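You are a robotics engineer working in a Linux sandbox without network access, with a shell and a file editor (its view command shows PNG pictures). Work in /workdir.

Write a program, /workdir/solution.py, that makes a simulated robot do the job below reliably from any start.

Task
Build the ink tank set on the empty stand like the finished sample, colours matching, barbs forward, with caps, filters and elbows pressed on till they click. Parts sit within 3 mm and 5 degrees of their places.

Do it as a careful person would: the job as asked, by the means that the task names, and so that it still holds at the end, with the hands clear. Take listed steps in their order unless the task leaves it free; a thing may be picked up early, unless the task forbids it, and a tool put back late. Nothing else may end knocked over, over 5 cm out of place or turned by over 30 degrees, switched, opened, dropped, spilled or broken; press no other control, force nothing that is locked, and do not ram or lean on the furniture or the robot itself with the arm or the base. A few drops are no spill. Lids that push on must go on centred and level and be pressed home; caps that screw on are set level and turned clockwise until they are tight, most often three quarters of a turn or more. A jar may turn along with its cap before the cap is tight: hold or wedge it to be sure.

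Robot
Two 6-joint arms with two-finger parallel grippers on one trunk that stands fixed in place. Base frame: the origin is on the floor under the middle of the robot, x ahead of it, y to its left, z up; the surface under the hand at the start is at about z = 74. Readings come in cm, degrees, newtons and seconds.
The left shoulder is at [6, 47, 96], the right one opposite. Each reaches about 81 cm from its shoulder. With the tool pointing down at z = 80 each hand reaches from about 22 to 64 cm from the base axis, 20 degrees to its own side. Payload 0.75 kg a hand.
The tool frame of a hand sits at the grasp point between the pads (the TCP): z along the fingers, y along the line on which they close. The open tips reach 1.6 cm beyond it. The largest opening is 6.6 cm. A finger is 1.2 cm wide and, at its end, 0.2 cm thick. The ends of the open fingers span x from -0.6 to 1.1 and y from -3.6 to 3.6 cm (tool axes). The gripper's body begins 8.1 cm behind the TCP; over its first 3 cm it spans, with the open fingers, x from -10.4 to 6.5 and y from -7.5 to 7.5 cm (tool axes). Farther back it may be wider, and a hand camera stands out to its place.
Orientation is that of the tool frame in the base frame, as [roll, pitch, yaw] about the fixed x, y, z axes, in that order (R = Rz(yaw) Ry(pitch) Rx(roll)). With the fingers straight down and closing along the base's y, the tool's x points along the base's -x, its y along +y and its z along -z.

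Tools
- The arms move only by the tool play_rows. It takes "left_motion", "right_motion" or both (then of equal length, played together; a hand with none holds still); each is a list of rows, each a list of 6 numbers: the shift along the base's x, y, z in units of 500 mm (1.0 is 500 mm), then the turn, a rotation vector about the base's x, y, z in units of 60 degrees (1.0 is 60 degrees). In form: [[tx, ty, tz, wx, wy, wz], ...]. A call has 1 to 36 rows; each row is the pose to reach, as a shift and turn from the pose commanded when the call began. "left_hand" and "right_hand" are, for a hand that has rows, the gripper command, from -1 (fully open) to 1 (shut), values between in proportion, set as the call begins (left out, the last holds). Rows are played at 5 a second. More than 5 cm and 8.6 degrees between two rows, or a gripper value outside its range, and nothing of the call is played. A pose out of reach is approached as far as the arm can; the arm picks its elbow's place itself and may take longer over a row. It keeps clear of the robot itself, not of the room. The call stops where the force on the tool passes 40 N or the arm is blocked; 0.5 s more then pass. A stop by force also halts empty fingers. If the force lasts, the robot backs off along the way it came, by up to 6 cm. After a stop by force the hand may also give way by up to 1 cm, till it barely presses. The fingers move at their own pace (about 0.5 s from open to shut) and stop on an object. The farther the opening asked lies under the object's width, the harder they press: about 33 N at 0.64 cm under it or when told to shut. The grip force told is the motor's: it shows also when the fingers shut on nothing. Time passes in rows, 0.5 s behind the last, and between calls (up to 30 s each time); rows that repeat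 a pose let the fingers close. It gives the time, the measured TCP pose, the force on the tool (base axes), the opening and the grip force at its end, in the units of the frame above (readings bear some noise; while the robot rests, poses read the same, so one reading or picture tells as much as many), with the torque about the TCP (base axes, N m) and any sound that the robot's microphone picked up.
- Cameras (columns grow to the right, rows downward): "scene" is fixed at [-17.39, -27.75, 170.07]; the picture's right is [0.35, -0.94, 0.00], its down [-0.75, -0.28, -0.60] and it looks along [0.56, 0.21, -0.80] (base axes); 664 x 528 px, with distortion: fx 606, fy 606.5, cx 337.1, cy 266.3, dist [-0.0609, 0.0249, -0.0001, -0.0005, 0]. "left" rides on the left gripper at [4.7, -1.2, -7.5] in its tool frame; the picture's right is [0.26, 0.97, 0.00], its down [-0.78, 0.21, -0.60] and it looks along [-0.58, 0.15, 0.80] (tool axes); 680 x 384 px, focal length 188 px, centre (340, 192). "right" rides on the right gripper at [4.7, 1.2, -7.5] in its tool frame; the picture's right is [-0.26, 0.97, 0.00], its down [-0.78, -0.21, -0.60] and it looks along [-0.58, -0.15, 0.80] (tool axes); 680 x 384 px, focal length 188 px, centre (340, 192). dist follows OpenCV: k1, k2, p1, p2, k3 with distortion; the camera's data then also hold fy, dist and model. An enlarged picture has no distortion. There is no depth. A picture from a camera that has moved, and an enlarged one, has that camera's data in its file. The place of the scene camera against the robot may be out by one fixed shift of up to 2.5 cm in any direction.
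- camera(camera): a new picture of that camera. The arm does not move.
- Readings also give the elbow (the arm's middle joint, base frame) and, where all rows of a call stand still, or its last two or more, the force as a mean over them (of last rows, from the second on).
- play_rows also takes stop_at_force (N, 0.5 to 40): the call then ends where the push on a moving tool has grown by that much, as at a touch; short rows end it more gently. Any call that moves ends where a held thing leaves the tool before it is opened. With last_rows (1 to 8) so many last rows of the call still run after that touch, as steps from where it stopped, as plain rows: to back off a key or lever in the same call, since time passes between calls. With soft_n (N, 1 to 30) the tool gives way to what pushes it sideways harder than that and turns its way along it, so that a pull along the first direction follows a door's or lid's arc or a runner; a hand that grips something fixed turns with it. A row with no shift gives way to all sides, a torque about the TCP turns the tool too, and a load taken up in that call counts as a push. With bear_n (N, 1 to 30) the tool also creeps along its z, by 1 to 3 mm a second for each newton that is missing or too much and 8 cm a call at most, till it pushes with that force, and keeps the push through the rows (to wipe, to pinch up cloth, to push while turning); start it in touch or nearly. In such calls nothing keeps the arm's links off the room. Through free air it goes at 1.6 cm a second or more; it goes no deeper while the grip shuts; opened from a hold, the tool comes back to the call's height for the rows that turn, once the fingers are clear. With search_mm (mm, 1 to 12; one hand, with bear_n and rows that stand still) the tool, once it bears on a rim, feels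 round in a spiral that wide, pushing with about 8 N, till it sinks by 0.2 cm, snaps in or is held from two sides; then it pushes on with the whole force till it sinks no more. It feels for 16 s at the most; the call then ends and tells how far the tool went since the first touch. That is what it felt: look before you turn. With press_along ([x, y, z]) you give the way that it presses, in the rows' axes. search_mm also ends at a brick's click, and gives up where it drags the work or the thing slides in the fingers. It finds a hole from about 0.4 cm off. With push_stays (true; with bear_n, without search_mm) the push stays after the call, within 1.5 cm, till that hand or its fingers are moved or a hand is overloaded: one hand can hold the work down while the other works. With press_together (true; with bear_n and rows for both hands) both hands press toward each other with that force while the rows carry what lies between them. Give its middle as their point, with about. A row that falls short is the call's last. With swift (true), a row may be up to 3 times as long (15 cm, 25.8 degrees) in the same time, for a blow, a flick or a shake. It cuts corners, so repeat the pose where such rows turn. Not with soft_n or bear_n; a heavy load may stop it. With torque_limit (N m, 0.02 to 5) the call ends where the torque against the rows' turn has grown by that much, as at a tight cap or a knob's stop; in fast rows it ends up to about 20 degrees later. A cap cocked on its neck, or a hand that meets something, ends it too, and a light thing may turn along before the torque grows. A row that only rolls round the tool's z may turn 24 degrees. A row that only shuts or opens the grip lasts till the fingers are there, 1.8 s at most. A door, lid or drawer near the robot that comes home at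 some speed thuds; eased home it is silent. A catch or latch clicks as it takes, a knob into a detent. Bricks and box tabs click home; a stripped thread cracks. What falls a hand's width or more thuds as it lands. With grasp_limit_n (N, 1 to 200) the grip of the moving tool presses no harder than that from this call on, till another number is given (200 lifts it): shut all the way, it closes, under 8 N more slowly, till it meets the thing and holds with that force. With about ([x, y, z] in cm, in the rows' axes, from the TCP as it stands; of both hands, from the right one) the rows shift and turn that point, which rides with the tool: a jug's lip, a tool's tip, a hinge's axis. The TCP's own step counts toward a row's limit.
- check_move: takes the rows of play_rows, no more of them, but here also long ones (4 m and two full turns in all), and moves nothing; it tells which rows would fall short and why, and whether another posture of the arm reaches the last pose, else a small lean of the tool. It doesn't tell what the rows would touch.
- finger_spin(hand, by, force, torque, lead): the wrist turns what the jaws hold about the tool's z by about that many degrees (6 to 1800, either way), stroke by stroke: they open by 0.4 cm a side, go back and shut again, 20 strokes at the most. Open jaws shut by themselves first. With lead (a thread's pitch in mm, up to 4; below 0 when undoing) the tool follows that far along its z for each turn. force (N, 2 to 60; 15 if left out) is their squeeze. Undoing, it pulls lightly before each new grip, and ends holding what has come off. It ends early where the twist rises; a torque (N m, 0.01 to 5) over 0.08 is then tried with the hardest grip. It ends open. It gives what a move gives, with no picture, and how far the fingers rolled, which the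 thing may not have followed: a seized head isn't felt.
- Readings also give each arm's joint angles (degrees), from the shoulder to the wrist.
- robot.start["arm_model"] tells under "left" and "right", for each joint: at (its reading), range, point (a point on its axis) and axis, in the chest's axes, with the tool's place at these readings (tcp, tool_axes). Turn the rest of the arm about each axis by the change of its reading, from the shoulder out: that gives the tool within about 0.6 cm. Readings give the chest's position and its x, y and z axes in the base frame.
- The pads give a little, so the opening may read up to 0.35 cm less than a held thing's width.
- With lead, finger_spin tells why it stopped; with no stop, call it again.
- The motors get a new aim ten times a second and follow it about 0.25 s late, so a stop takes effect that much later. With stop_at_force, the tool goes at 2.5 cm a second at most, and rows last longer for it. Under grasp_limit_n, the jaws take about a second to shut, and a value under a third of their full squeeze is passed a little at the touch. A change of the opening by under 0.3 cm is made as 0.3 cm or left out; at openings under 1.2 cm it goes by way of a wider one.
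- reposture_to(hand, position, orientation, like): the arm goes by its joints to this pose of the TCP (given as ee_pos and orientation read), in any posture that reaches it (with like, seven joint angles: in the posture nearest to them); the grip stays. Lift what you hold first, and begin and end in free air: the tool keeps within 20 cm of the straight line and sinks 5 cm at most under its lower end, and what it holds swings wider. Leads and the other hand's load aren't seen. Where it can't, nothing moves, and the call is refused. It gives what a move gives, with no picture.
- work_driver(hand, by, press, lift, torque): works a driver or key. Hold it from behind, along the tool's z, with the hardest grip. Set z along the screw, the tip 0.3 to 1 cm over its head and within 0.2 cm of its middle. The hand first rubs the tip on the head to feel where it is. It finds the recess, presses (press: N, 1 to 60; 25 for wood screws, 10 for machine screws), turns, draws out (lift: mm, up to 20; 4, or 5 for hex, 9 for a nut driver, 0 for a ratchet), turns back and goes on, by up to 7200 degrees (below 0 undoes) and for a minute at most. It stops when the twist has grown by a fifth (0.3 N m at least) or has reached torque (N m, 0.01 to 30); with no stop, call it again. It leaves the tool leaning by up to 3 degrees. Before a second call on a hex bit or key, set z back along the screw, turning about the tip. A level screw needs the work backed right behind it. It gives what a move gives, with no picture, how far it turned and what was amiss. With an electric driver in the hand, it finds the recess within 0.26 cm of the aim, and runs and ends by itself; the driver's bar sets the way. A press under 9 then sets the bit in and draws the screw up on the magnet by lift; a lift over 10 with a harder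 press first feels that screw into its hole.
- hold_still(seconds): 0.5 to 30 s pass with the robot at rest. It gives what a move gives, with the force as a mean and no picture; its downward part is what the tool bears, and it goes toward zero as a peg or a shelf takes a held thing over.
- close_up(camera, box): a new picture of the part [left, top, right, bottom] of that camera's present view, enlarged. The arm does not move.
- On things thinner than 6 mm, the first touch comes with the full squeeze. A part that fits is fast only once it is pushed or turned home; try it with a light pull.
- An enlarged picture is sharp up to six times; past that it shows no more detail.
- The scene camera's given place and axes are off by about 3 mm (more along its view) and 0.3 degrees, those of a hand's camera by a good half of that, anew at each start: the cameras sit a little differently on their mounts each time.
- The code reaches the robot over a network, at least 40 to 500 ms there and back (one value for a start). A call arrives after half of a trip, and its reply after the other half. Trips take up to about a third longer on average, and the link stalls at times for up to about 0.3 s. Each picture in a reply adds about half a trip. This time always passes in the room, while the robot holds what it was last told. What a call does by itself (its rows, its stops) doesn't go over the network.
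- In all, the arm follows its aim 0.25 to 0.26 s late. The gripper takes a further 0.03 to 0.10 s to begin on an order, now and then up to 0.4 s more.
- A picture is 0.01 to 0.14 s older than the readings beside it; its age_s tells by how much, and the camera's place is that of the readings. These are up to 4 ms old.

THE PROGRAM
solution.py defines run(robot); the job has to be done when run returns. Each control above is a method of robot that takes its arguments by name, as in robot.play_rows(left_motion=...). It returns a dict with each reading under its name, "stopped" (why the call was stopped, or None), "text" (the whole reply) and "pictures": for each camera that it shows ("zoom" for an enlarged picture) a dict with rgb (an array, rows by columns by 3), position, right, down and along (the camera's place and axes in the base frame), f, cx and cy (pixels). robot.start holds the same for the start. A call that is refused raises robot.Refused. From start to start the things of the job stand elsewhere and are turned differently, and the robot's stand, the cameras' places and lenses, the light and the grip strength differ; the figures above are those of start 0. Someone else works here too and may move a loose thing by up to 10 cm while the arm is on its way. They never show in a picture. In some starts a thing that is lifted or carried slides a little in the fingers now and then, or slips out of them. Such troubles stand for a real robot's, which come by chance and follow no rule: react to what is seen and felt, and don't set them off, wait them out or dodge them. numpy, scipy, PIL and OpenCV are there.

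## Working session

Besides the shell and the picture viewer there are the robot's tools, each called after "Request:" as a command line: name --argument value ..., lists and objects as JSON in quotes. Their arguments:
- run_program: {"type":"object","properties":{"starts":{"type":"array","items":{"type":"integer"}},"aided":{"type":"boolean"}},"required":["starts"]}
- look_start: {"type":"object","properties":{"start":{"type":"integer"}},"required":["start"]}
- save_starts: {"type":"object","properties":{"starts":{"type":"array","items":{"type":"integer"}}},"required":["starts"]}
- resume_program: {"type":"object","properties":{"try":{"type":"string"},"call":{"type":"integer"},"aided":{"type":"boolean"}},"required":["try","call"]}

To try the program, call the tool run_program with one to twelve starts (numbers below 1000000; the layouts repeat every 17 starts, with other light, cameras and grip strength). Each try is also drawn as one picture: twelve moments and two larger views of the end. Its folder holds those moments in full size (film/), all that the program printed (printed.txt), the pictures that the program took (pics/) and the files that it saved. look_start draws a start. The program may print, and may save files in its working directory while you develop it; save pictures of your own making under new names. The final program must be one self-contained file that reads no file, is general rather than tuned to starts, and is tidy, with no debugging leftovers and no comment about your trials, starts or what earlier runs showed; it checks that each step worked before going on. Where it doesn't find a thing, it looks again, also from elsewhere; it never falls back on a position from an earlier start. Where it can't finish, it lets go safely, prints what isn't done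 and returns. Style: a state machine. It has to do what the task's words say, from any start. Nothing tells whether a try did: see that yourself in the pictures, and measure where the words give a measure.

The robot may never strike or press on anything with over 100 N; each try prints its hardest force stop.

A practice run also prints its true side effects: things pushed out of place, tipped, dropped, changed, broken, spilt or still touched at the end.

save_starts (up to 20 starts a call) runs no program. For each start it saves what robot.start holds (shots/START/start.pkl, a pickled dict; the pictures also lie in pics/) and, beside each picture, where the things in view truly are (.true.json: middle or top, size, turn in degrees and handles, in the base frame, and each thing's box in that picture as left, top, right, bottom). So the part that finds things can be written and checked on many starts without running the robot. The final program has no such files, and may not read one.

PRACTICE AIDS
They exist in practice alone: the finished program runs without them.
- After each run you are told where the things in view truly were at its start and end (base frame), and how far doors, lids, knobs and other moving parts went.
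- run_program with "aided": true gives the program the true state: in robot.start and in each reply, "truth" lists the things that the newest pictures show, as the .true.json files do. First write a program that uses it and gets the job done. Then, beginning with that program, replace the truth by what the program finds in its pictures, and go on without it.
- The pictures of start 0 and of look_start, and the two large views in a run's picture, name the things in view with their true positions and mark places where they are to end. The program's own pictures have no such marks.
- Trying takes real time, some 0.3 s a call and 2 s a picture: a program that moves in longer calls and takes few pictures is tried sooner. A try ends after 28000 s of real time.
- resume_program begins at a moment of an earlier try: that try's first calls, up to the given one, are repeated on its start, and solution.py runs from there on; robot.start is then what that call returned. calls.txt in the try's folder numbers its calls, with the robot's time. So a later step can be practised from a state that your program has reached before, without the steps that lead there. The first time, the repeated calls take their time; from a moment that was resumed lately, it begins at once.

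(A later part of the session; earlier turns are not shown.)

```bash
cd /workdir && cat src/e_view.py src/f_arm.py src/g_cal.py
```

```text
# ----------------------------------------------------------------------------
# Pictures, and fitting a shape's edges to them. Poses are in the camera frame.
# ----------------------------------------------------------------------------

BINS = 8


class View:
    """A picture with its lens. axes turns the picture's own frame into the camera's."""

    def __init__(self, rgb, f, centre, axes=np.eye(3)):
        self.rgb = np.asarray(rgb, np.float32)
        self.f, self.centre, self.axes = f, np.array(centre, float), axes
        self.size = np.array(self.rgb.shape[1::-1])
        self._maps = None

    def pixels(self, points):
        local = points @ self.axes
        return local[..., :2] / np.maximum(local[..., 2:], 1e-3) * self.f + self.centre

    def rays(self, pixels):
        flat = (np.asarray(pixels, float) - self.centre) / self.f
        return unit(np.concatenate([flat, np.ones_like(flat[..., :1])], -1)) @ self.axes.T

    def contains(self, pixels, border=2):
        return ((pixels > border) & (pixels < self.size - 1 - border)).all(-1)

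    def colours(self, pixels):
        grid = np.asarray(pixels, np.float32).reshape(len(pixels), -1, 2)
        values = cv2.remap(self.rgb, grid, None, cv2.INTER_LINEAR, borderMode=cv2.BORDER_REPLICATE)
        return values.reshape(*np.shape(pixels)[:-1], 3)

    def aimed(self, point, per_cm, half):
        """A square picture that looks straight at point and shows half cm around it."""
        f, size = per_cm * norm(point), int(2 * half * per_cm) | 1
        along = unit(point)
        right = unit(np.cross(EY, along))
        out = View(np.zeros((size, size, 3)), f, (size // 2, size // 2), np.c_[right, np.cross(along, right), along])
        source = self.pixels(out.rays(np.stack(np.meshgrid(np.arange(size), np.arange(size)), -1)))
        shrink = self.f / f / max(along @ self.axes[:, 2], 0.3)
        smooth = cv2.GaussianBlur(self.rgb, (0, 0), 0.42 * shrink) if shrink > 1.3 else self.rgb
        out.rgb = View(smooth, self.f, self.centre).colours(source)
        return out

    def edge_maps(self):
        """For each of BINS directions, how clearly (0 to 1) an edge runs that way near each pixel."""
        if self._maps is None:
            smooth = cv2.GaussianBlur(self.rgb, (0, 0), 0.7)
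            gx, gy = cv2.Sobel(smooth, -1, 1, 0) / 8, cv2.Sobel(smooth, -1, 0, 1) / 8
            xx, yy, xy = (gx * gx).mean(2), (gy * gy).mean(2), (gx * gy).mean(2)
            strength = np.sqrt(xx + yy)
            crest = strength - cv2.morphologyEx(strength, cv2.MORPH_OPEN, np.ones((7, 7)))
            clear = crest ** 2 / (crest ** 2 + (1.0 + 0.012 * smooth.mean(2)) ** 2)
            clear *= np.minimum(strength / (cv2.dilate(strength, None) + 1e-6) + 0.15, 1) ** 3
            angle = 0.5 * np.arctan2(2 * xy, xx - yy)
            maps = [clear * np.cos(angle - np.float32(k * np.pi / BINS)) ** 8 for k in range(BINS)]
            self._maps = [cv2.GaussianBlur(cv2.dilate(m, None), (0, 0), 0.7) for m in maps]
        return self._maps


def edges_in_sight(shape, T, screens=()):
    """Edge points and directions of a shape at T that no screen (shape, pose, margin) hides."""
    points, directions, shows = shape.outline(inv(T)[:3, 3])
    points, directions = apply(T, points[shows]), directions[shows] @ T[:3, :3].T
    keep = unscreened(points, screens) & (points[:, 2] > 0.5)
    return points[keep], directions[keep]


def unscreened(points, screens):
    keep = np.ones(len(points), bool)
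    for shape, T, margin in screens:
        middle, back = apply(T, shape.middle), inv(T)
        near = keep & (norm(np.cross(unit(points), middle), axis=1) < shape.radius + 2 * margin)
        if near.any():
            keep[near] = ~shape.hides(apply(back, points[near]), back[:3, 3], margin)
    return keep


def across(view, points, directions):
    """Pixels of edge points, unit normals of the edges there, and pixels per cm along them."""
    pixels = view.pixels(points)
    run = (view.pixels(points + 0.01 * directions) - pixels) / 0.01
    return pixels, unit(run[:, ::-1] * (1, -1)), norm(run, axis=1)


def slide(view, shape, T, reach, screens=()):
    """Slide the shape's outline up to reach pixels over an aimed view: best score and pose."""
    points, directions = edges_in_sight(shape, T, screens)
    stride = 1 + len(points) // 260
    pixels, normals, _ = across(view, points[::stride], directions[::stride])
    keep = view.contains(pixels, reach + 1)
    if keep.sum() < 20:
        return 0.0, T
    maps = view.edge_maps()
    bins = np.round(np.arctan2(normals[:, 1], normals[:, 0]) / np.pi * BINS).astype(int) % BINS
    total = np.zeros((2 * reach + 1, 2 * reach + 1), np.float32)
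    for (u, v), k in zip(np.round(pixels[keep]).astype(int), bins[keep]):
        total += maps[k][v - reach:v + reach + 1, u - reach:u + reach + 1]
    _, best, _, place = cv2.minMaxLoc(total)
    swing = np.cross(view.rays(view.centre), view.rays(view.centre + place - reach))
    return best / len(pixels), nudged(pose(), np.r_[0, 0, 0, swing]) @ T


def edge_candidates(view, pixels, normals, reach, most=4):
    """Along each normal: offsets in pixels of the strongest edges, and their clearness (0 to 1)."""
    steps = np.arange(-reach - 3, reach + 4)
    line = pixels[:, None] + steps[:, None] * normals[:, None]
    side = (normals[:, ::-1] * (1, -1))[:, None]
    profile = sum(view.colours(line + k * side) for k in (-2, -1, 0, 1, 2)) / 5
    slope = (2 * (profile[:, 3:-1] - profile[:, 1:-3]) + 0.5 * (profile[:, 4:] - profile[:, :-4])) / 6
    strength = np.sqrt((slope ** 2).mean(2))
    before, here, after = strength[:, :-2], strength[:, 1:-1], strength[:, 2:]
    peak = (here > before) & (here >= after) & view.contains(line[:, 3:-3])
    offset = steps[3:-3] + 0.5 * (after - before) / np.maximum(2 * here - before - after, 1e-6) * peak
    crest = (strength - cv2.morphologyEx(strength, cv2.MORPH_OPEN, np.ones((1, 9))))[:, 1:-1] * peak
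    clear = crest ** 2 / (crest ** 2 + (0.8 + 0.01 * profile[:, 3:-3].mean(2)) ** 2)
    best = np.argsort(-crest, axis=1)[:, :most]
    return tuple(np.take_along_axis(a, best, 1) for a in (offset, clear, crest))


def pixel_rates(view, points, normals, origin):
    """How far each edge point moves along its normal for a step of the shape's pose."""
    local = points @ view.axes
    lean = (normals * local[:, :2]).sum(1) / local[:, 2]
    rate = (np.c_[normals, -lean] * view.f / local[:, 2:]) @ view.axes.T
    return np.c_[rate, np.cross(points - origin, rate)]


class Fit:
    """Pose T of a shape whose edges best match the views, given a prior pose and covariance.

    score is the share of the edge points in sight that found an edge, count their number,
    and information what the pictures alone tell about a step of T.
    """

    def __init__(self, views, shape, start, prior, covariance, screens=(), slack=0.15):
        self.T, self.score, self.count, self.information = start, 0.0, 0, np.zeros((6, 6))
        self.surprise, firmness = 0.0, inv(covariance)
        for share in (1.0, 0.5, 0.2, 0.0):
            points, directions = edges_in_sight(shape, self.T, screens)
            found = [self._match(view, points, directions, share * slack) for view in views]
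            found = [f for f in found if f]
            if not found:
                self.score = 0.0
                return
            rates, offsets, clear, crest, spread = (np.concatenate(a) for a in zip(*found))
            appeal = clear * np.sqrt(crest / (crest.max(1, keepdims=True) + 1e-6))
            pull, step = step_between(self.T, prior), np.zeros(6)
            for narrowing in (1.0, 1.0, 0.8, 0.65, 0.5, 0.5):
                sigma = np.maximum(spread * narrowing, 0.7)[:, None]
                miss = offsets - (rates @ step)[:, None]
                vote = appeal * np.exp(-0.5 * (miss / sigma) ** 2)
                vote *= 0.15 / sigma ** 2 / (vote.sum(1, keepdims=True) + 0.25)
                self.information = rates.T @ (rates * vote.sum(1, keepdims=True))
                weight = firmness * (0.7 / sigma.mean())
                step = np.linalg.solve(self.information + weight, rates.T @ (vote * offsets).sum(1) + weight @ pull)
            self.T = nudged(self.T, step)
            self.count = len(rates)
            self.score = (np.sqrt(clear) * np.exp(-0.5 * (miss / 1.3) ** 2)).max(1).mean()
        away = step_between(prior, self.T)
        self.surprise = np.sqrt(away @ firmness @ away)

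    def _match(self, view, points, directions, slack):
        pixels, normals, run = across(view, points, directions)
        per_cm = view.f / (points @ view.axes[:, 2])
        keep = view.contains(pixels, 4) & (run > 0.25 * per_cm)
        if keep.sum() < 12:
            return None
        spread = np.maximum(slack * per_cm[keep], 1.2)
        reach = int(min(2.2 * np.median(spread), 40)) + 3
        return (pixel_rates(view, points[keep], normals[keep], self.T[:3, 3]),
                *edge_candidates(view, pixels[keep], normals[keep], reach), spread)


def match(view, shape, guesses, covariance, screens, reach, tries=3, focus=None):
    """The best fit that lies within about reach cm, across the line of sight, of one of the guesses.

    focus is a point of the shape and a radius, where the view shows only that much of it.
    """
    middle, radius = focus or (shape.middle, shape.radius)
    per_cm = np.clip(40 / radius, 7 if reach > 1 else 14, 20)
    aimed = view.aimed(apply(guesses[0], middle), per_cm, 1.25 * radius + reach + 0.3)
    slid = [(*slide(aimed, shape, T, int(reach * per_cm), screens), T) for T in guesses]
    slid.sort(key=lambda entry: -entry[0])
    fits = [Fit([view], shape, start, T, covariance, screens, 1.6 / per_cm) for _, start, T in slid[:tries]]
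    return max(fits, key=lambda fit: fit.score)


# ----------------------------------------------------------------------------
# An arm with its gripper and its camera.
# ----------------------------------------------------------------------------

ROW_UNIT = np.repeat([50, 60 * DEG], 3)
JOINT_SIGNS = {"left": (-1, 1, 1, -1, 1, -1), "right": (1, 1, 1, 1, 1, 1)}
WIDEST = 6.6
STIFFNESS = np.array([1.3, 5.8, 5.8, 0.95, 2.0, 0.3])  # N m for each degree of lead
RESTING = np.array([0.0, -20, 110, 0, 90, 0])
TUCK = np.array([0, -1.0, 1, 0, 0, 0])    # draws the hand toward the shoulder
SIGHT = unit(np.array([-0.2, 0, 1]))      # where, in tool axes, the camera sees past the fingers


def camera_pose(picture):
    axes = np.stack([picture[name] for name in ("right", "down", "along")], 1)
    return pose(Rotation.from_matrix(axes).as_matrix(), picture["position"])


def friction(q):
    """By how many degrees each joint trails its command."""
    return np.array([0.12, 0.2, 0.45, 0.25, 0.25, 0.05]) + abs(loads(q)) * (0, 0.072, 0, 0, 0, 0)


def rates(q):
    """The tool's step for one degree of each joint, one column for each."""
    return step_between(chain(q), chain(q + 0.01 * np.eye(6))).T / 0.01


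def spans(path, cm, degrees):
    """The length of each piece of a joint path, in units of that shift or that turn of the tool."""
    poses = chain(path)
    steps = step_between(poses[:-1], poses[1:])
    return np.maximum(norm(steps[:, :3], axis=1) / cm, norm(steps[:, 3:], axis=1) / (degrees * DEG)) + 1e-9


class Interrupted(Exception):
    """A move did not come to its end."""


class Arm:
    def __init__(self, robot, side):
        start = robot.start
        self.robot, self.side = robot, side
        self.base = shift(*np.add(start["chest position"], start["arm_model"][side]["point"][1]))
        self.errors, self.clicked = NO_ERRORS, False
        self.take_readings(start)
        self.aim = self.q
        picture = start["pictures"][side]
        self.lens = self.view_of(picture)
        self.mount = self.told_mount = inv(self.tool()) @ camera_pose(picture)

    def take_readings(self, reply):
        def reading(name):
            return reply[f"{self.side}_{name}"]

        self.q = np.delete(reading("joint angles"), 2) * JOINT_SIGNS[self.side]
        self.refine(pose(Rotation.from_euler("xyz", reading("orientation"), True).as_matrix(), reading("ee_pos")))
        self.gap, self.force = reading("finger_gap"), np.array(reading("wrist_force"))
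        self.clicked |= "snap" in reply["text"]
        self.stopped = reply["stopped"]

    def refine(self, told):
        """Sharpen the joint readings by the tool's told pose, which has more digits."""
        weights = np.repeat([10, 1 / DEG], 3)
        J = rates(self.q) * weights[:, None]
        miss = step_between(self.base @ chain(self.q), told) * weights
        self.q = self.q + np.linalg.solve(J.T @ J + np.eye(6), J.T @ miss)

    def tool(self, q=None):
        return self.base @ chain(self.q if q is None else q, self.errors)

    def camera(self, q=None):
        return self.tool(q) @ self.mount

    def joints(self, tool):
        return joints_for(inv(self.base) @ tool, self.errors)

    def raised(self, tool, heights):
        """Joints for the tool lifted by each height, and drawn in where that is out of reach."""
        wrist = apply(inv(self.base) @ tool, -HAND_LENGTH * EZ)
        reach = np.maximum(norm(wrist) - 0.05 * heights, 59.0)
        excess = np.maximum(norm(wrist[:2]) - np.sqrt(reach ** 2 - (wrist[2] + heights) ** 2), 0)
        return self.joints(shift(*np.outer(-unit(wrist[:2]), excess), heights) @ tool)

    def play(self, aims, **options):
        """Command the joints through the aims, five a second."""
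        aims = np.vstack([self.aim, aims])
        if not np.isfinite(aims).all():
            raise Interrupted("a pose is out of reach")
        pieces = np.ceil(spans(aims, 4.6, 8.0)).astype(int)
        aims = np.vstack([np.linspace(a, b, n + 1)[1:] for a, b, n in zip(aims, aims[1:], pieces)])
        for chunk in np.array_split(aims, (len(aims) + 35) // 36):
            rows = step_between(chain(self.aim), chain(chunk)) / ROW_UNIT
            self.take_readings(self.robot.play_rows(**{self.side + "_motion": rows.tolist()}, **options))
            self.aim = self.q if self.stopped else chunk[-1]
            if self.stopped:
                raise Interrupted(self.stopped)

    def follow(self, path, speed=1.0, **options):
        """Go along a joint path, easing in and out and leading each joint by its friction."""
        path = np.vstack([self.q, path])
        if not np.isfinite(path).all():
            raise Interrupted("a pose is out of reach")
        length = np.r_[0, np.cumsum(spans(path, 3.5 * speed, 7.0 * speed))]
        pace = np.cumsum(np.r_[0.4, np.ones(int(length[-1])), 0.5, 0.2, 0.06])
        way = np.stack([np.interp(pace / pace[-1] * length[-1], length, joint) for joint in path.T], 1)
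        lead, aims = self.aim - self.q, []
        for before, q in zip(np.vstack([self.q, way]), way):
            lead = np.clip(lead + 6 * (q - before), -friction(q), friction(q))
            aims.append(q + lead)
        self.play(aims, **options)
        self.aim = self.aim + (self.q - path[-1]) * np.clip(length[-1] * speed, 0.5, 1)

    def line(self, goal, speed=0.5, **options):
        """Move the tool straight to the pose goal."""
        tool = self.tool()
        path = self.joints(nudged(tool, np.linspace(0, 1, 9)[1:, None] * step_between(tool, goal)))
        self.follow(path, speed, **options)

    def descend(self, goal, height):
        """Come straight down from that height to the pose goal. False if the tool does not get there."""
        self.follow(self.joints(shift(z=np.linspace(height, 0, 5)) @ goal), 0.3)
        for _ in range(2):
            if norm(apply(goal - self.tool(), FINGERTIP)) > 0.15:
                self.line(goal, 0.3)
        return norm(apply(goal - self.tool(), FINGERTIP)) < 0.45

    def rise(self, height, speed=0.5):
        self.follow(self.raised(self.tool(), np.linspace(0, height, 9)[1:]), speed)

    def swing_axes(self, point):
        """At a point of the tool: outward from the shoulder, sideways, and the way that the shoulder lifts it."""
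        outward = unit(apply(self.tool(), point) - self.base[:3, 3])
        sideways = unit(np.cross(EZ, outward))
        return np.array([outward, sideways, np.cross(outward, sideways)])

    def swing(self, point, cm):
        """The change of the joints that lowers a point of the tool with the shoulder alone."""
        return np.eye(6)[1] * cm / norm((apply(self.tool(), point) - self.base[:3, 3])[:2]) / DEG

    def creep(self, point, way):
        """Shift a point of the tool a little. The shoulder rests; the others shake off their friction."""
        J = step_between(self.tool() @ shift(*point), self.tool(self.q + 0.01 * np.eye(6)) @ shift(*point)).T / 0.01
        change = np.linalg.pinv(J * (1, 0, 1, 1, 1, 1))[:, :3] @ way
        shake = np.r_[np.linspace(3.0, 1.5, 6) * np.sin(2.2 * np.arange(1, 7)), 0]
        self.play(self.aim + change + np.outer(shake, friction(self.q) * (1, 0, 1, 1, -1, 0)))

    def settle(self, point, target):
        """Bring a point of the tool onto the arc on which the shoulder lowers it to target."""
        up = self.swing_axes(point)[2]
        log = []  #D
        for attempt in range(7):
            miss = target - apply(self.tool(), point)
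            miss -= up * miss[2] / up[2]
            log.append(round(norm(miss) * 10, 1))  #D
            if attempt and norm(miss) < 0.05 + 0.008 * attempt:
                break
            self.creep(point, 0.6 * miss)
        say("  settle", *log)  #D

    def sink(self, point, cm, rows, restart=True):
        """Lower a point of the tool with the shoulder."""
        lead = np.eye(6)[1] * (friction(self.q) - self.aim + self.q) * restart
        self.play(self.aim + np.vstack([0.6 * lead, lead + np.outer(np.linspace(0, 1, rows + 1), self.swing(point, cm))]))

    def feel(self, point, cm, force):
        """Feel round for a hole under a point of the tool that is in touch."""
        before = self.q
        with contextlib.suppress(Interrupted):
            self.play([self.aim], bear_n=force, search_mm=10 * cm, press_along=(-self.swing_axes(point)[2]).tolist())
            self.aim = self.aim + self.q - before

    def touch_down(self, point, most):
        """Lower a point of the tool until it is held up, by that many cm at most."""
        top = apply(self.tool(), point)[2]
        for depth in np.arange(0.5, most + 0.5, 0.5):
            self.sink(point, 0.5, 2, restart=depth == 0.5)
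            if top - apply(self.tool(), point)[2] < depth - 0.45 - 0.1 * depth:
                break

    def press(self, point, forces):
        """Push a point of the tool down with each force in turn, until something clicks or gives way."""
        q, start = self.q, apply(self.tool(), point)
        levers = (start - apply(self.tool(q + 0.01 * np.eye(6)), point))[:, 2] / DEG
        for force in forces:
            aim = q + force * levers / STIFFNESS + 0.7 * np.clip(force * levers, -1, 1) * friction(q)
            self.play(np.linspace(self.aim, aim, 5)[[1, 2, 3, 4, 4, 4]])
            say("  pushed", force, (step_between(self.tool(q) @ shift(*point), self.tool() @ shift(*point)) / MM).round(1), self.force)  #D
            if self.clicked or norm(apply(self.tool(), point) - start) > 0.5:
                break
        self.ease()

    def ease(self):
        """Stop pushing."""
        self.play(np.linspace(self.aim, self.q, 3)[1:])

    def opening(self, gap):
        """The option of a move that sets the fingers to that gap."""
        return {self.side + "_hand": float(np.clip(1 - 2 * gap / WIDEST, -1, 1))}

    def set_gap(self, gap):
        self.play([self.aim], **self.opening(gap))

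    def view_of(self, picture):
        view = View(picture["rgb"], picture["f"], (picture["cx"] - 0.5, picture["cy"] - 0.5))
        view.q, view.gap = self.q, self.gap
        return view

    def picture(self, points):
        """A picture from the hand's camera, enlarged so that it just holds the points."""
        size = self.lens.size
        pixels = np.clip(self.lens.pixels(apply(inv(self.camera()), points)), 0, size)
        low, high = pixels.min(0), pixels.max(0)
        half = size / 2 * np.clip(((high - low) / size).max(), 1 / 6, 1)
        middle = np.clip((low + high) / 2, half, size - half)
        box = np.round(np.r_[middle - half, middle + half]).astype(int).tolist()
        return self.view_of(self.robot.close_up(camera=self.side, box=box)["pictures"]["zoom"])


# ----------------------------------------------------------------------------
# Calibration: every sight of the stand tells how the arms differ from their
# readings, and where the stand is.
# ----------------------------------------------------------------------------

class Calibration:
    def __init__(self, arms, stand):
        self.arms, self.sights = arms, []
        self.x = np.r_[NO_ERRORS, NO_ERRORS, stand[:2, 3], yaw_of(stand)]

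    def stand(self):
        return standing(*self.x[-3:-1], TABLE, self.x[-1])

    def add(self, arm, view, fit):
        covariance = inv(fit.information + inv(doubt(1, 3))) + doubt(0.04, 0.1)
        self.sights.append((self.arms.index(arm), view.q, arm.base, arm.mount, fit.T,
                            np.linalg.cholesky(inv(covariance)).T))
        firmness = np.diag(np.r_[np.ones(len(self.x) - 3), 0, 0, 0])
        for tolerance in (100, 30, 6, 6):
            misses = self._misses(self.x + 1e-4 * np.eye(len(self.x) + 1, len(self.x), -1))
            weight = 1 / np.hypot(1, norm(misses[0], axis=1, keepdims=True) / tolerance)
            J = ((misses[1:] - misses[0]) * weight).reshape(len(self.x), -1) / 1e-4
            self.x = self.x - np.linalg.solve(J @ J.T + firmness, J @ (misses[0] * weight).ravel() + firmness @ self.x)
        for each, errors in zip(self.arms, np.split(self.x[:-3], 2)):
            each.errors = errors

    def _misses(self, xs):
        side, q, base, mount, seen, root = (np.array(a) for a in zip(*self.sights))
        errors = xs[:, :-3].reshape(len(xs), 2, -1)[:, side]
        x, y, yaw = xs[:, -3:].T[..., None]
        expected = inv(base @ chain(q, errors) @ mount) @ standing(x, y, TABLE, yaw)
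        return (root @ step_between(expected, seen)[..., None])[..., 0]
```

```bash
cd /workdir && cat src/h_bench.py src/i_sight.py src/j_find.py
```

```text
# ----------------------------------------------------------------------------
# The bench: what is where, what is in the way, and how the hands get about.
# ----------------------------------------------------------------------------

DETOURS = ((0, 0), (3.2, 0), (5.5, 0), (12.5, 0), (12.5, 12), (17, 0), (17, 12), (20, 25))  # height, tuck


class Part:
    """A part. T is its pose on the table, in the tool of its holder, or (in a slot) on the stand."""

    def __init__(self, kind, colour, T, score=1.0):
        self.kind, self.sort, self.shape, self.T, self.score = kind, (colour, kind), kind.shape, T, score
        self.holder = self.slot = None
        self.refusals = 0  # how often no way to grip it was found


class Bench:
    def __init__(self, robot):
        self.arms = [Arm(robot, side) for side in ("left", "right")]
        self.parts, self.slots = [], []
        self.stand = self.room = None  # the stand's pose now, and at the beginning
        self.unexplored = [TANK_ZONE]
        self.shunned = []  # tool poses at which something went wrong

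    def pose_of(self, part):
        if part.holder:
            return part.holder.tool() @ part.T
        return part.T if part.slot is None else self.stand @ part.T

    def filled(self):
        return tuple(part.slot for part in self.parts if part.slot)

    def loose(self, sort):
        return [part for part in self.parts if part.sort == sort and not part.slot]

    def shortfall(self, sort):
        """How many more parts of that colour and kind there should be."""
        return max(sum(slot.sort == sort for slot in self.slots), 1) - sum(part.sort == sort for part in self.parts)

    def missing(self):
        return any(self.shortfall(slot.sort) for slot in self.slots)

    def note(self, part):
        """Add a part that has been seen. If that makes one too many, forget the least certain."""
        self.parts.append(part)
        if self.shortfall(part.sort) < 0:
            self.parts.remove(min(self.loose(part.sort), key=lambda other: other.score))

    def load_of(self, arm):
        return next((part for part in self.parts if part.holder is arm), None)

    def things(self, but=None):
        """Shape and pose of everything that a hand must keep off."""
        if self.stand is None:
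            return []
        return ([(part.shape, self.pose_of(part)) for part in self.parts if part is not but and not part.holder]
                + [(STAND, self.stand)] + [(shape, self.room) for shape in FIXTURES + self.unexplored])

    def floor(self, spot):
        """The height of the table, or of the peg board, at a spot."""
        boards = [apply(inv(T), spot)[:2] for shape, T in self.things() if shape is BOARD.shape]
        return TABLE + BOARD_TOP * any((abs(place) < BOARD.shape.high[:2]).all() for place in boards)

    def cloud(self, but=None):
        return np.vstack([np.zeros((0, 3))] + [apply(T, shape.surface) for shape, T in self.things(but)])

    def route(self, arm, goal):
        """A joint path to the tool pose goal that goes up, across and down, as low as is safe."""
        cloud, load, start = self.cloud(), self.load_of(arm), arm.tool()
        ends = np.array([FINGERTIP]) if load is None else apply(load.T, load.shape.vertices)

        def room(T):
            gaps = list(clearances(T, arm.gap, cloud))
            if load:
                gaps.append(load.shape.nearest(apply(inv(T @ load.T), cloud)))
            return min(*gaps, apply(T, ends)[:, 2].min() - TABLE)

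        def column(T, height):
            return arm.raised(T, np.linspace(0, max(TABLE + height - apply(T, ends)[:, 2].min(), 0), 9))

        near = spans(np.array([arm.q, arm.joints(goal)]), 6, 30)[0] < 1
        routes = []
        for height, tuck in DETOURS[0 if near else 1 if load else 3:]:
            up, down = column(start, height), column(goal, height)[::-1]
            across = np.linspace(up[-1], down[0], 21) + np.outer(np.sin(np.linspace(0, np.pi, 21)), TUCK) * tuck
            gaps = [room(T) for T in arm.tool(across)]
            routes.append((min(gaps), np.vstack([up, across, down])))
            if min(gaps) > np.clip(min(gaps[0], gaps[-1]) - 0.2, 0.8, 2.2):
                return routes[-1][1]
        return max(routes, key=lambda route: route[0])[1]

    def park(self, but=None):
        for arm in self.arms:
            if arm is not but and abs(arm.q - RESTING).max() > 8:
                arm.follow(self.route(arm, arm.tool(RESTING)))

    def go(self, arm, goal, gap=None):
        """Take the tool to the pose goal, with the other arm out of its way."""
        self.park(but=arm)
        arm.follow(self.route(arm, goal), **({} if gap is None else arm.opening(gap)))

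    def viewpoints(self, arm, target, distances, leans):
        """Free tool poses from which the hand's camera looks at target, the easiest first."""
        yaw, lean, distance = grid(np.arange(-120, 121, 20), leans, distances)
        tools = gripping(target, yaw, lean) @ pose(position=FINGERTIP - arm.mount[:3, 3] - np.outer(distance, SIGHT))
        cost, cloud = strain(arm.joints(tools)), self.cloud()
        return [tools[k] for k in np.argsort(cost) if cost[k] < 1 and min(clearances(tools[k], WIDEST, cloud)) > 2]

    def screens(self, arm, view, but=(), margin=0.1):
        """What may hide a thing in a view: shapes, their poses in the camera's frame, margins."""
        back = inv(arm.camera(view.q))
        screens = [(fingers(view.gap), inv(arm.mount), 0.12)]
        for part in self.parts:
            if part not in but and part.holder in (None, arm) and part.kind is not BOARD:
                T = inv(arm.mount) @ part.T if part.holder else back @ self.pose_of(part)
                screens.append((part.shape, T, margin))
        return screens


def clearances(tool, gap, cloud, floor=TABLE):
    """How far the fingers, and the rest of the hand, keep off the cloud, the robot and the table."""
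    near = apply(inv(tool), cloud[norm(cloud - apply(tool, -8 * EZ), axis=1) < 17])
    near[:, 1] = abs(near[:, 1])
    hand = apply(tool, HAND.vertices)
    return (min(FINGER.nearest(near - gap / 2 * EY), apply(tool, FINGER.vertices)[:, 2].min() - floor),
            min(HAND.nearest(near), TRUNK.nearest(hand), hand[:, 2].min() - floor))


# ----------------------------------------------------------------------------
# Looking at things whose place is roughly known.
# ----------------------------------------------------------------------------

LOOKOUTS = ((38, 8, 98), (33, 15, 101), (42, 0, 100))
USUAL_PLACE = (53, 0)  # the middle of what the lookouts see of the table


def find_mount(arm):
    """Find how the camera sits on the hand, from the fingers' outline at two openings."""
    T = inv(arm.told_mount)
    covariance = carried(doubt(0.2, 0.2), pose(), T[:3, 3])
    for gap in (1.5, 5.0):
        arm.set_gap(gap)
        view = arm.picture(apply(arm.tool(), corners((-1, -gap / 2 - 1.2, -1.5), (1.5, gap / 2 + 1.2, 2))))
        fit = match(view, fingers(arm.gap), [T], covariance, (), 0.5)
        if fit.score < 0.55:
            return False
        T, covariance = fit.T, inv(inv(covariance) + 0.3 * fit.information)
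    arm.mount = inv(T)
    return True


def variants(T, turns, depths=(0,)):
    """A pose in the camera's frame, turned about its z and moved by shares of its distance."""
    return [pose(position=depth * T[:3, 3]) @ T @ turn("z", angle) for angle in turns for depth in depths]


def seek_stand(bench, arm, middle):
    """Look for the stand within some 12 cm of middle, from one place after another: view and fit, or None."""
    side, shape = np.sign(arm.base[1, 3]), set_shape(bench.filled())
    for place in LOOKOUTS:
        bench.go(arm, gripping(np.multiply(place, (1, side, 1)), -side * 15, 20), None if bench.load_of(arm) else WIDEST)
        view = arm.picture(apply(shift(*middle, TABLE), shape.box((12, 12, 0))))
        screens, fits = bench.screens(arm, view, [part for part in bench.parts if part.slot]), []
        for x, y in zip(*grid((-8, 0, 8), (-8, 0, 8))):
            T = inv(arm.camera()) @ shift(middle[0] + x, middle[1] + y, TABLE)
            guesses = variants(T, np.arange(-32, 33, 4), (-0.05, 0, 0.05))
            fits.append(match(view, shape, guesses, doubt(4, 6), screens, 5.5, 2))
        fit = max(fits, key=lambda fit: fit.score * min(fit.count, 600))
        say("  seek", round(fit.score, 2), fit.count)  #D
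        if fit.score > 0.68 and fit.count > 300:
            return view, fit
    return None


def stand_fit(bench, arm, reach):
    """A view of the stand, which is within reach cm of its known place, and its fit."""
    view = arm.picture(apply(bench.stand, STAND.box(reach)))
    T = inv(arm.camera(view.q)) @ bench.stand
    guesses = variants(T, np.array([-1.2, 0, 1.2]) * reach, np.array([-0.012, 0, 0.012]) * reach)
    covariance = carried(doubt(0.4 * reach, 1.2 * reach), pose(), T[:3, 3])
    return view, match(view, STAND, guesses, covariance, bench.screens(arm, view), reach)


def levelled(T):
    return standing(*T[:2, 3], TABLE, yaw_of(T))


def see(bench, arm, view, shape, T, covariance, reach, but, turns=(0,), focus=None):
    """The pose of a shape that is expected at T, as this view shows it, or None if it is not there.

    covariance is in the axes of the room, about the shape's middle or the focus.
    """
    camera = arm.camera(view.q)
    expected = inv(camera) @ T
    middle = apply(T, focus[0] if focus else shape.middle)
    way = 0.6 * min(reach, 1) * unit(middle - camera[:3, 3])
    guesses = [inv(camera) @ shift(*middle + k * way) @ turn("z", angle) @ shift(*-middle) @ T
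               for angle in turns for k in (0, -1, 1)]
    fit = match(view, shape, guesses, carried(covariance, inv(camera) @ shift(*middle), expected[:3, 3]),
                bench.screens(arm, view, but), reach, 2, focus)
    show(view, shape, fit, bench.screens(arm, view, but), step_between(T @ shift(*apply(inv(T), middle)), camera @ fit.T @ shift(*apply(inv(T), middle))))  #D
    return camera @ fit.T if fit.score > 0.5 and fit.count > 25 else None


def see_loose(bench, arm, part, reach):
    """Look at a part on the table and correct its pose. False if it is not there."""
    view = arm.picture(apply(part.T, part.shape.box(reach)))
    spin = 0 if part.kind.is_round and tilt_of(part.T) % 180 < 10 else 6 * reach
    T = see(bench, arm, view, part.shape, part.T, doubt(0.4 * reach, (0.7, 0.7, spin + 0.1)), reach, [part],
            np.unique([0, -spin, spin]))
    if T is not None:
        part.T = T
    return T is not None


def see_held(bench, part):
    """Look at a part in the hand and correct its pose. False if it is not there."""
    arm = part.holder
    view = arm.picture(apply(bench.pose_of(part), part.shape.box(0.5)))
    expected, screens = inv(arm.mount) @ part.T, bench.screens(arm, view, [part])
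    grip = inv(arm.mount) @ shift(*FINGERTIP - 2 * BITE * EZ)
    fit = match(view, part.shape, variants(expected, [0], (0, -0.025, 0.025)),
                carried(doubt(0.2, (1.5, 4, 1.5)), grip, expected[:3, 3]), screens, 0.5, 2)
    if fit.score < 0.72:  # it may have slid or swung between the pads
        guesses = [guess for T in grip @ turn("y", np.arange(-42, 43, 6)) @ inv(grip) @ expected
                   for guess in variants(T, [0], (-0.04, 0, 0.04, 0.08))]
        wider = match(view, part.shape, [expected] + guesses, carried(doubt(0.5, 6), grip, expected[:3, 3]), screens, 1, 6)
        fit = wider if wider.score > fit.score + 0.05 else fit
    show(view, part.shape, fit, screens, step_between(part.T @ shift(*part.shape.middle), arm.mount @ fit.T @ shift(*part.shape.middle)), "held")  #D
    if fit.score < 0.55 or fit.count < 25:
        return False
    part.T = part.kind.spun_like(arm.mount @ fit.T, part.T)
    return True


def see_seat(bench, arm, slot):
    """The pose of a slot as the hand's camera sees it from close by, or None."""
    placed = [part for part in bench.parts if part.slot]
    mouth = slot.T @ shift(z=slot.kind.entry)
    radius = 4.5 if slot.kind.clicks else 8.0
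    view = arm.picture(apply(bench.stand @ mouth, corners((-3, -radius, -2), (3, radius, 2))))
    stand = see(bench, arm, view, set_shape(bench.filled()), bench.stand, doubt(0.3, (0.8, 0.8, 2)), 0.9, placed,
                focus=(mouth[:3, 3], radius))
    if stand is None:
        return None
    bench.stand, seat = levelled(stand), stand @ slot.T
    if slot.kind.post and slot not in bench.filled():
        view = arm.picture(apply(seat, slot.kind.post.box()))
        post = see(bench, arm, view, slot.kind.post, seat, doubt((0.08, 0.08, 0.02), 0.1), 0.15, placed)
        seat = seat if post is None else post
    return seat


# ----------------------------------------------------------------------------
# Finding parts whose place is not known.
# ----------------------------------------------------------------------------

BENCH_LOW, BENCH_HIGH = np.array([-25.7, -54.0]), np.array([8.0, 54.0])  # from the stand
HUES = {"red": 351, "yellow": 45, "blue": 214}


def colour_of(view, shape, T):
    """The name of the colour that the view shows for a shape at T in the camera's frame."""
    light = np.percentile(view.aimed(apply(T, shape.middle), 3, 9).rgb.max(2), 80)
    rgb = np.median(view.colours(view.pixels(apply(T, shape.inside))), axis=0)
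    hue, saturation, value = cv2.cvtColor(rgb[None, None], cv2.COLOR_RGB2HSV)[0, 0]
    if saturation > 0.36 and saturation * value > 0.14 * light:
        return min(HUES, key=lambda name: abs(wrap(hue - HUES[name])))
    return "black" if value < 0.46 * light else "white"


def open_spots(bench, arm, view, spots):
    """Which of the spots lie on the bench, in plain sight and well inside the view."""
    back = inv(arm.camera(view.q))
    points, place = apply(back, spots), apply(inv(bench.room), spots)[:, :2]
    screens = [(shape, back @ T, 0.4) for shape, T in bench.things() if shape not in (BOARD.shape, TANK_ZONE)]
    return (((place > BENCH_LOW) & (place < BENCH_HIGH)).all(1) & (points[:, 2] > 1)
            & unscreened(points, screens + bench.screens(arm, view, bench.parts))
            & view.contains(view.pixels(points), view.f / points[:, 2:]))


def busy_spots(bench, arm, view):
    """Spots over the table round which edges run every way."""
    smooth = np.log(cv2.GaussianBlur(view.rgb, (0, 0), 1.0) + 20)
    gx, gy = cv2.Sobel(smooth, -1, 1, 0) / 8, cv2.Sobel(smooth, -1, 0, 1) / 8
    xx, yy, xy = (gx * gx).mean(2), (gy * gy).mean(2), (gx * gy).mean(2)
    camera = arm.camera(view.q)
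    per_cm = view.f / (camera[2, 3] - TABLE)
    xx, yy, xy = [cv2.GaussianBlur(a / (xx + yy + 0.02 ** 2), (0, 0), 0.8 * per_cm) for a in (xx, yy, xy)]
    busy = (xx + yy) / 2 - np.hypot((xx - yy) / 2, xy)
    rows, columns = np.nonzero((busy == cv2.dilate(busy, np.ones((9, 9)))) & (busy > np.median(busy) + 0.03))
    order = np.argsort(-busy[rows, columns])
    rays = view.rays(np.c_[columns, rows][order]) @ camera[:3, :3].T
    spots = camera[:3, 3] + rays * (TABLE + 1 - camera[2, 3]) / np.minimum(rays[:, 2:], -0.01)
    return spots[open_spots(bench, arm, view, spots)]


def best_fit(bench, arm, view, shape, lies, spot, reach):
    """Score and pose of the best fit of a shape that lies in one of those ways, within reach cm of spot."""
    camera, screens = arm.camera(view.q), bench.screens(arm, view, margin=0.3)
    middles = apply(lies, shape.middle)
    sight = spot - camera[:3, 3]
    middle = spot + sight * (bench.floor(spot) + middles[0, 2] - spot[2]) / sight[2]
    guesses = inv(camera) @ pose(position=middle - middles) @ lies
    level, askew = (carried(doubt((9, 9, 0.3), (tilt, tilt, 20)), pose(camera[:3, :3].T), np.zeros(3))
                    for tilt in (0.7, 12))
    fit = match(view, shape, guesses, level, screens, reach)
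    if 0.45 < fit.score < 0.8 and reach < 3:
        leaning = Fit([view], shape, fit.T, fit.T, askew, screens, 0.12)
        fit = leaning if leaning.score > fit.score + 0.12 else fit
    whole = len(edges_in_sight(shape, fit.T)[0])
    return fit.score * min(1, 1.6 * fit.count / (whole + 1)), camera @ fit.T


def identify(bench, arm, view, kinds, spot, reach):
    """The part of one of the kinds that best explains what the view shows near spot. Its score is 0 for a bare proof."""
    parts = []
    for kind in kinds:
        for lies in kind.lies:
            score, T = best_fit(bench, arm, view, kind.shape, lies, spot, reach)
            colour = "grey" if "grey" in kind.colours else colour_of(view, kind.swatch, inv(arm.camera(view.q)) @ T)
            if colour not in kind.colours:
                shaded = kind is FILTER and colour == "black"
                score, colour = score * (1 if shaded else 0.75), kind.colours[0]
            parts.append(Part(kind, colour, T, score * (1 if tilt_of(T) < 45 else 0.93) - kind.proof))
    identify.all = sorted(parts, key=lambda part: -part.score)  #D
    return max(parts, key=lambda part: part.score)


def examine(bench, arm, kinds, box, reach):
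    """Take a close look at the box: the part of those kinds that it most likely holds."""
    view = arm.picture(box)
    part = identify(bench, arm, view, kinds, box.mean(0), reach)
    told(bench, arm, view, part)  #D
    return part


def scan(bench, y, slant):
    """Look over a strip of the bench, slant degrees off the vertical, and note the parts that are new."""
    arm, middle = bench.arms[int(y < 3)], apply(bench.room, (-9.5, y, 0))
    tools = np.array(bench.viewpoints(arm, middle, (26, 30, 34), (-20, -10, 0, 10, 20)))
    cameras = tools @ arm.mount
    sight = middle - cameras[:, :3, 3]
    cost = (strain(arm.joints(tools)) + abs(arm.joints(tools) - arm.q).max(1) / 250 - norm(sight, axis=1) / 20
            + 3 * cameras[:, 1, 0] ** 2 + ((np.arccos(-unit(sight)[:, 2]) / DEG - slant) / 15) ** 2)
    bench.go(arm, tools[np.argmin(cost)], WIDEST)
    view = arm.picture(middle + corners((-17.5, -8.5, 0), (17.5, 8.5, 0)))
    spots, tried = busy_spots(bench, arm, view), []
    keep(view, "scan", arm, spots)  #D

    def fresh(spot, apart):
        return open_spots(bench, arm, view, spot[None])[0] and all(norm(spot - old) > apart for old in tried)

    def check(kinds, box, reach):
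        part = examine(bench, arm, kinds, box, reach)
        if part.score > 0:
            bench.note(part)

    for spot in spots:
        kinds = [kind for kind in LARGE if any(bench.shortfall((colour, kind)) for colour in kind.colours)]
        if kinds and fresh(spot, 4):
            tried.append(spot)
            rough = identify(bench, arm, view, kinds, spot, 6)
            if rough.score + rough.kind.proof > 0.43:
                check([rough.kind], apply(rough.T, rough.shape.box((3, 3, 1))), 5)
    tried.clear()
    for spot in spots[abs(spots[:, 1] - middle[1]) < 9]:
        if fresh(spot, 1.5):
            tried.append(spot)
            check(SMALL, spot + corners((-3, -3, -1), (3, 3, 1)), 2)
```

```bash
cd /workdir && cat src/k_plan.py
```

```text
# ----------------------------------------------------------------------------
# Planning. The stand is so far out that the hands must lean to reach it, and a
# hand cannot lean every way. So a part is often set down on the way, turned or
# stood up, and taken anew by the same hand or by the other.
# ----------------------------------------------------------------------------

MOVE_COST = 2.5
SPARE_GAPS = (1.4, 0.9, 0.5)  # by how much the fingers open beyond the part's width


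class Move:
    """One hand's move of a part from the pose start to the pose end, with the gaps to open to."""

    def __init__(self, arm, grasp, width, start, end, gaps, final):
        self.arm, self.grasp, self.width, self.start, self.end = arm, grasp, width, start, end
        (self.start_gap, self.end_gap), self.final = gaps, final


def free_spots(bench, part, cloud):
    """Poses in which the part may be put down in between."""
    kind, here = part.kind, bench.pose_of(part)
    rests = kind.rests if tilt_of(here) > 25 else kind.rests[:1]
    spots = apply(bench.room, np.stack(grid((-20, -16.5, -13, -9.5), np.arange(-22, 43, 4), 0), 1))
    middle = apply(here, kind.shape.middle)
    spots = spots[(abs(spots[:, 1]) < 19) | (abs(spots[:, 1] - middle[1]) < 7)]
    low = cloud[cloud[:, 2] < TABLE + 12]
    poses = []
    for spot, (k, rest) in itertools.product(spots, enumerate(rests)):
        near = low[norm(low[:, :2] - spot[:2], axis=1) < kind.shape.radius + 3]
        for yaw in (0,) if kind.is_round and k == 0 else range(0, 360, 30):
            T = standing(*spot, yaw) @ shift(*-apply(rest, kind.shape.middle)[:2]) @ rest
            on_table = apply(inv(bench.room) @ T, kind.shape.box())[:, 0].min() > -24
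            if on_table and kind.shape.nearest(apply(inv(T), near)) > 1.6:
                poses.append(T)
    return poses


def posture_costs(bench, tools):
    """For each tool pose and each arm, how awkward it is."""
    costs = np.full(tools.shape[:-2] + (2,), np.inf)
    down = tools[..., 2, 2] < -np.cos(63 * DEG)
    tools = tools[down]
    shared = ((180 - tilt_of(tools)) / 55) ** 2
    for T in bench.shunned:
        shared += 3 * np.exp(-(((tools - T) / (0.6, 0.6, 0.6, 3)) ** 2).sum((1, 2)))
    costs[down] = np.stack([3 * strain(arm.joints(tools)) + shared for arm in bench.arms], 1)
    return costs


def finger_room(tool, width, cloud, own):
    """The cost of a grasp's tightness, and the gap to open to."""
    best = np.inf, 0
    for k, spare in enumerate(SPARE_GAPS):
        gap, floor = min(width + spare, WIDEST), own[:, 2].min()
        to_fingers, to_hand = clearances(tool, gap, cloud, floor)
        if to_hand > 0.6 and min(to_fingers, *clearances(tool, gap, own, floor)) > 0.1:
            best = min(best, (0.7 * k + 8 * max(0.4 - to_fingers, 0) + 1.5 * max(2 - to_hand, 0), gap))
    return best


def way_up(arm, shape, T, grasp, cloud):
    """The cost of lifting a shape from T, where the arm has to draw it in as it goes up."""
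    lifted = arm.tool(arm.raised(T @ grasp, np.arange(0, 12, 1.5))) @ inv(grasp)
    if not np.isfinite(lifted).all():
        return np.inf
    gaps = [shape.nearest(apply(inv(L), cloud)) for L in lifted if norm((L - T)[:2, 3]) > 0.2]
    return 30 * max(1 - min(gaps, default=1), 0)


def approach(bench, slot):
    """The shift from a slot to where its part waits, clear of the neighbours, while the camera looks."""
    aside = {TANK: (0, np.sign(slot.T[1, 3])), ELBOW: (-0.5, 0)}.get(slot.kind, (0, 0))
    return shift(*bench.stand[:3, :3] @ (*aside, slot.kind.entry + 2.0))


def plan_move(bench, part, slot, regrip=False):
    """The first move of the cheapest way of the part to its slot, or None if there is none."""
    kind, cloud, arms = part.kind, bench.cloud(but=part), bench.arms
    poses = np.array([bench.pose_of(part), bench.stand @ slot.T] + free_spots(bench, part, cloud))[:, None] @ kind.spins
    grasps, widths, extra = kind.grasps, kind.widths, kind.costs
    if part.holder:
        grasps, widths, extra = np.r_[[inv(part.T)], grasps], np.r_[part.holder.gap + 0.1, widths], np.r_[0, extra]
    cost = posture_costs(bench, poses[:, :, None] @ grasps) + extra[:, None] / 2  # by place, spin, grasp, arm
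    cost[1] += 30 * np.maximum(grasps[:, 2, :1] + 0.3, 0) ** 2  # from straight above, the part would hide its seat
    gaps = {}
    if part.holder:
        held = 0, 0, 0, arms.index(part.holder)
        cost[0], cost[held], gaps[held] = np.inf, 0, 0
        cost[1, :, 0] += np.inf if regrip else 0
    while True:
        least = cost.min(1).reshape(len(poses), -1)  # by place and hold
        remaining = np.where(np.arange(len(poses)) == 1, 0, np.inf)
        for _ in range(5):
            onward = (least[1:] + remaining[1:, None]).min(0) + MOVE_COST
            remaining = np.minimum(remaining, (least + onward).min(1))
        if np.isinf(remaining[0]):
            return None
        stops, place = [], 0
        while place != 1:
            hold = np.argmin(least[place] + onward)
            grasp, arm = divmod(hold, len(arms))
            for place in (place, 1 + np.argmin(least[1:, hold] + remaining[1:])):
                stops.append((place, np.argmin(cost[place, :, grasp, arm]), grasp, arm))
        unchecked = set(stops) - set(gaps)
        if not unchecked:
            break
        for stop in unchecked:
            T, grasp = poses[stop[:2]], stop[2]
            tightness, gaps[stop] = finger_room(T @ grasps[grasp], widths[grasp], cloud, apply(T, kind.shape.surface))
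            T = approach(bench, slot) @ T if stop[0] == 1 else T
            cost[stop] += tightness + way_up(arms[stop[3]], kind.shape, T, grasps[grasp], cloud)
    say("  plan", slot, f"{remaining[0]:.1f}", len(gaps), *[f"{'>' if k % 2 else '| ' + arms[s[3]].side[0] + str(widths[s[2]].round(1))} {poses[s[:2]][:2, 3].round()} h{wrap(heading((poses[s[:2]] @ grasps[s[2]])[:3, 1]) - 90):.0f} l{180 - tilt_of(poses[s[:2]] @ grasps[s[2]]):.0f} c{cost[s]:.1f}" for k, s in enumerate(stops)])  #D
    first, second = stops[:2]
    return Move(arms[first[3]], grasps[first[2]], widths[first[2]], poses[first[:2]], poses[second[:2]],
                (gaps[first], gaps[second]), second[0] == 1)
```

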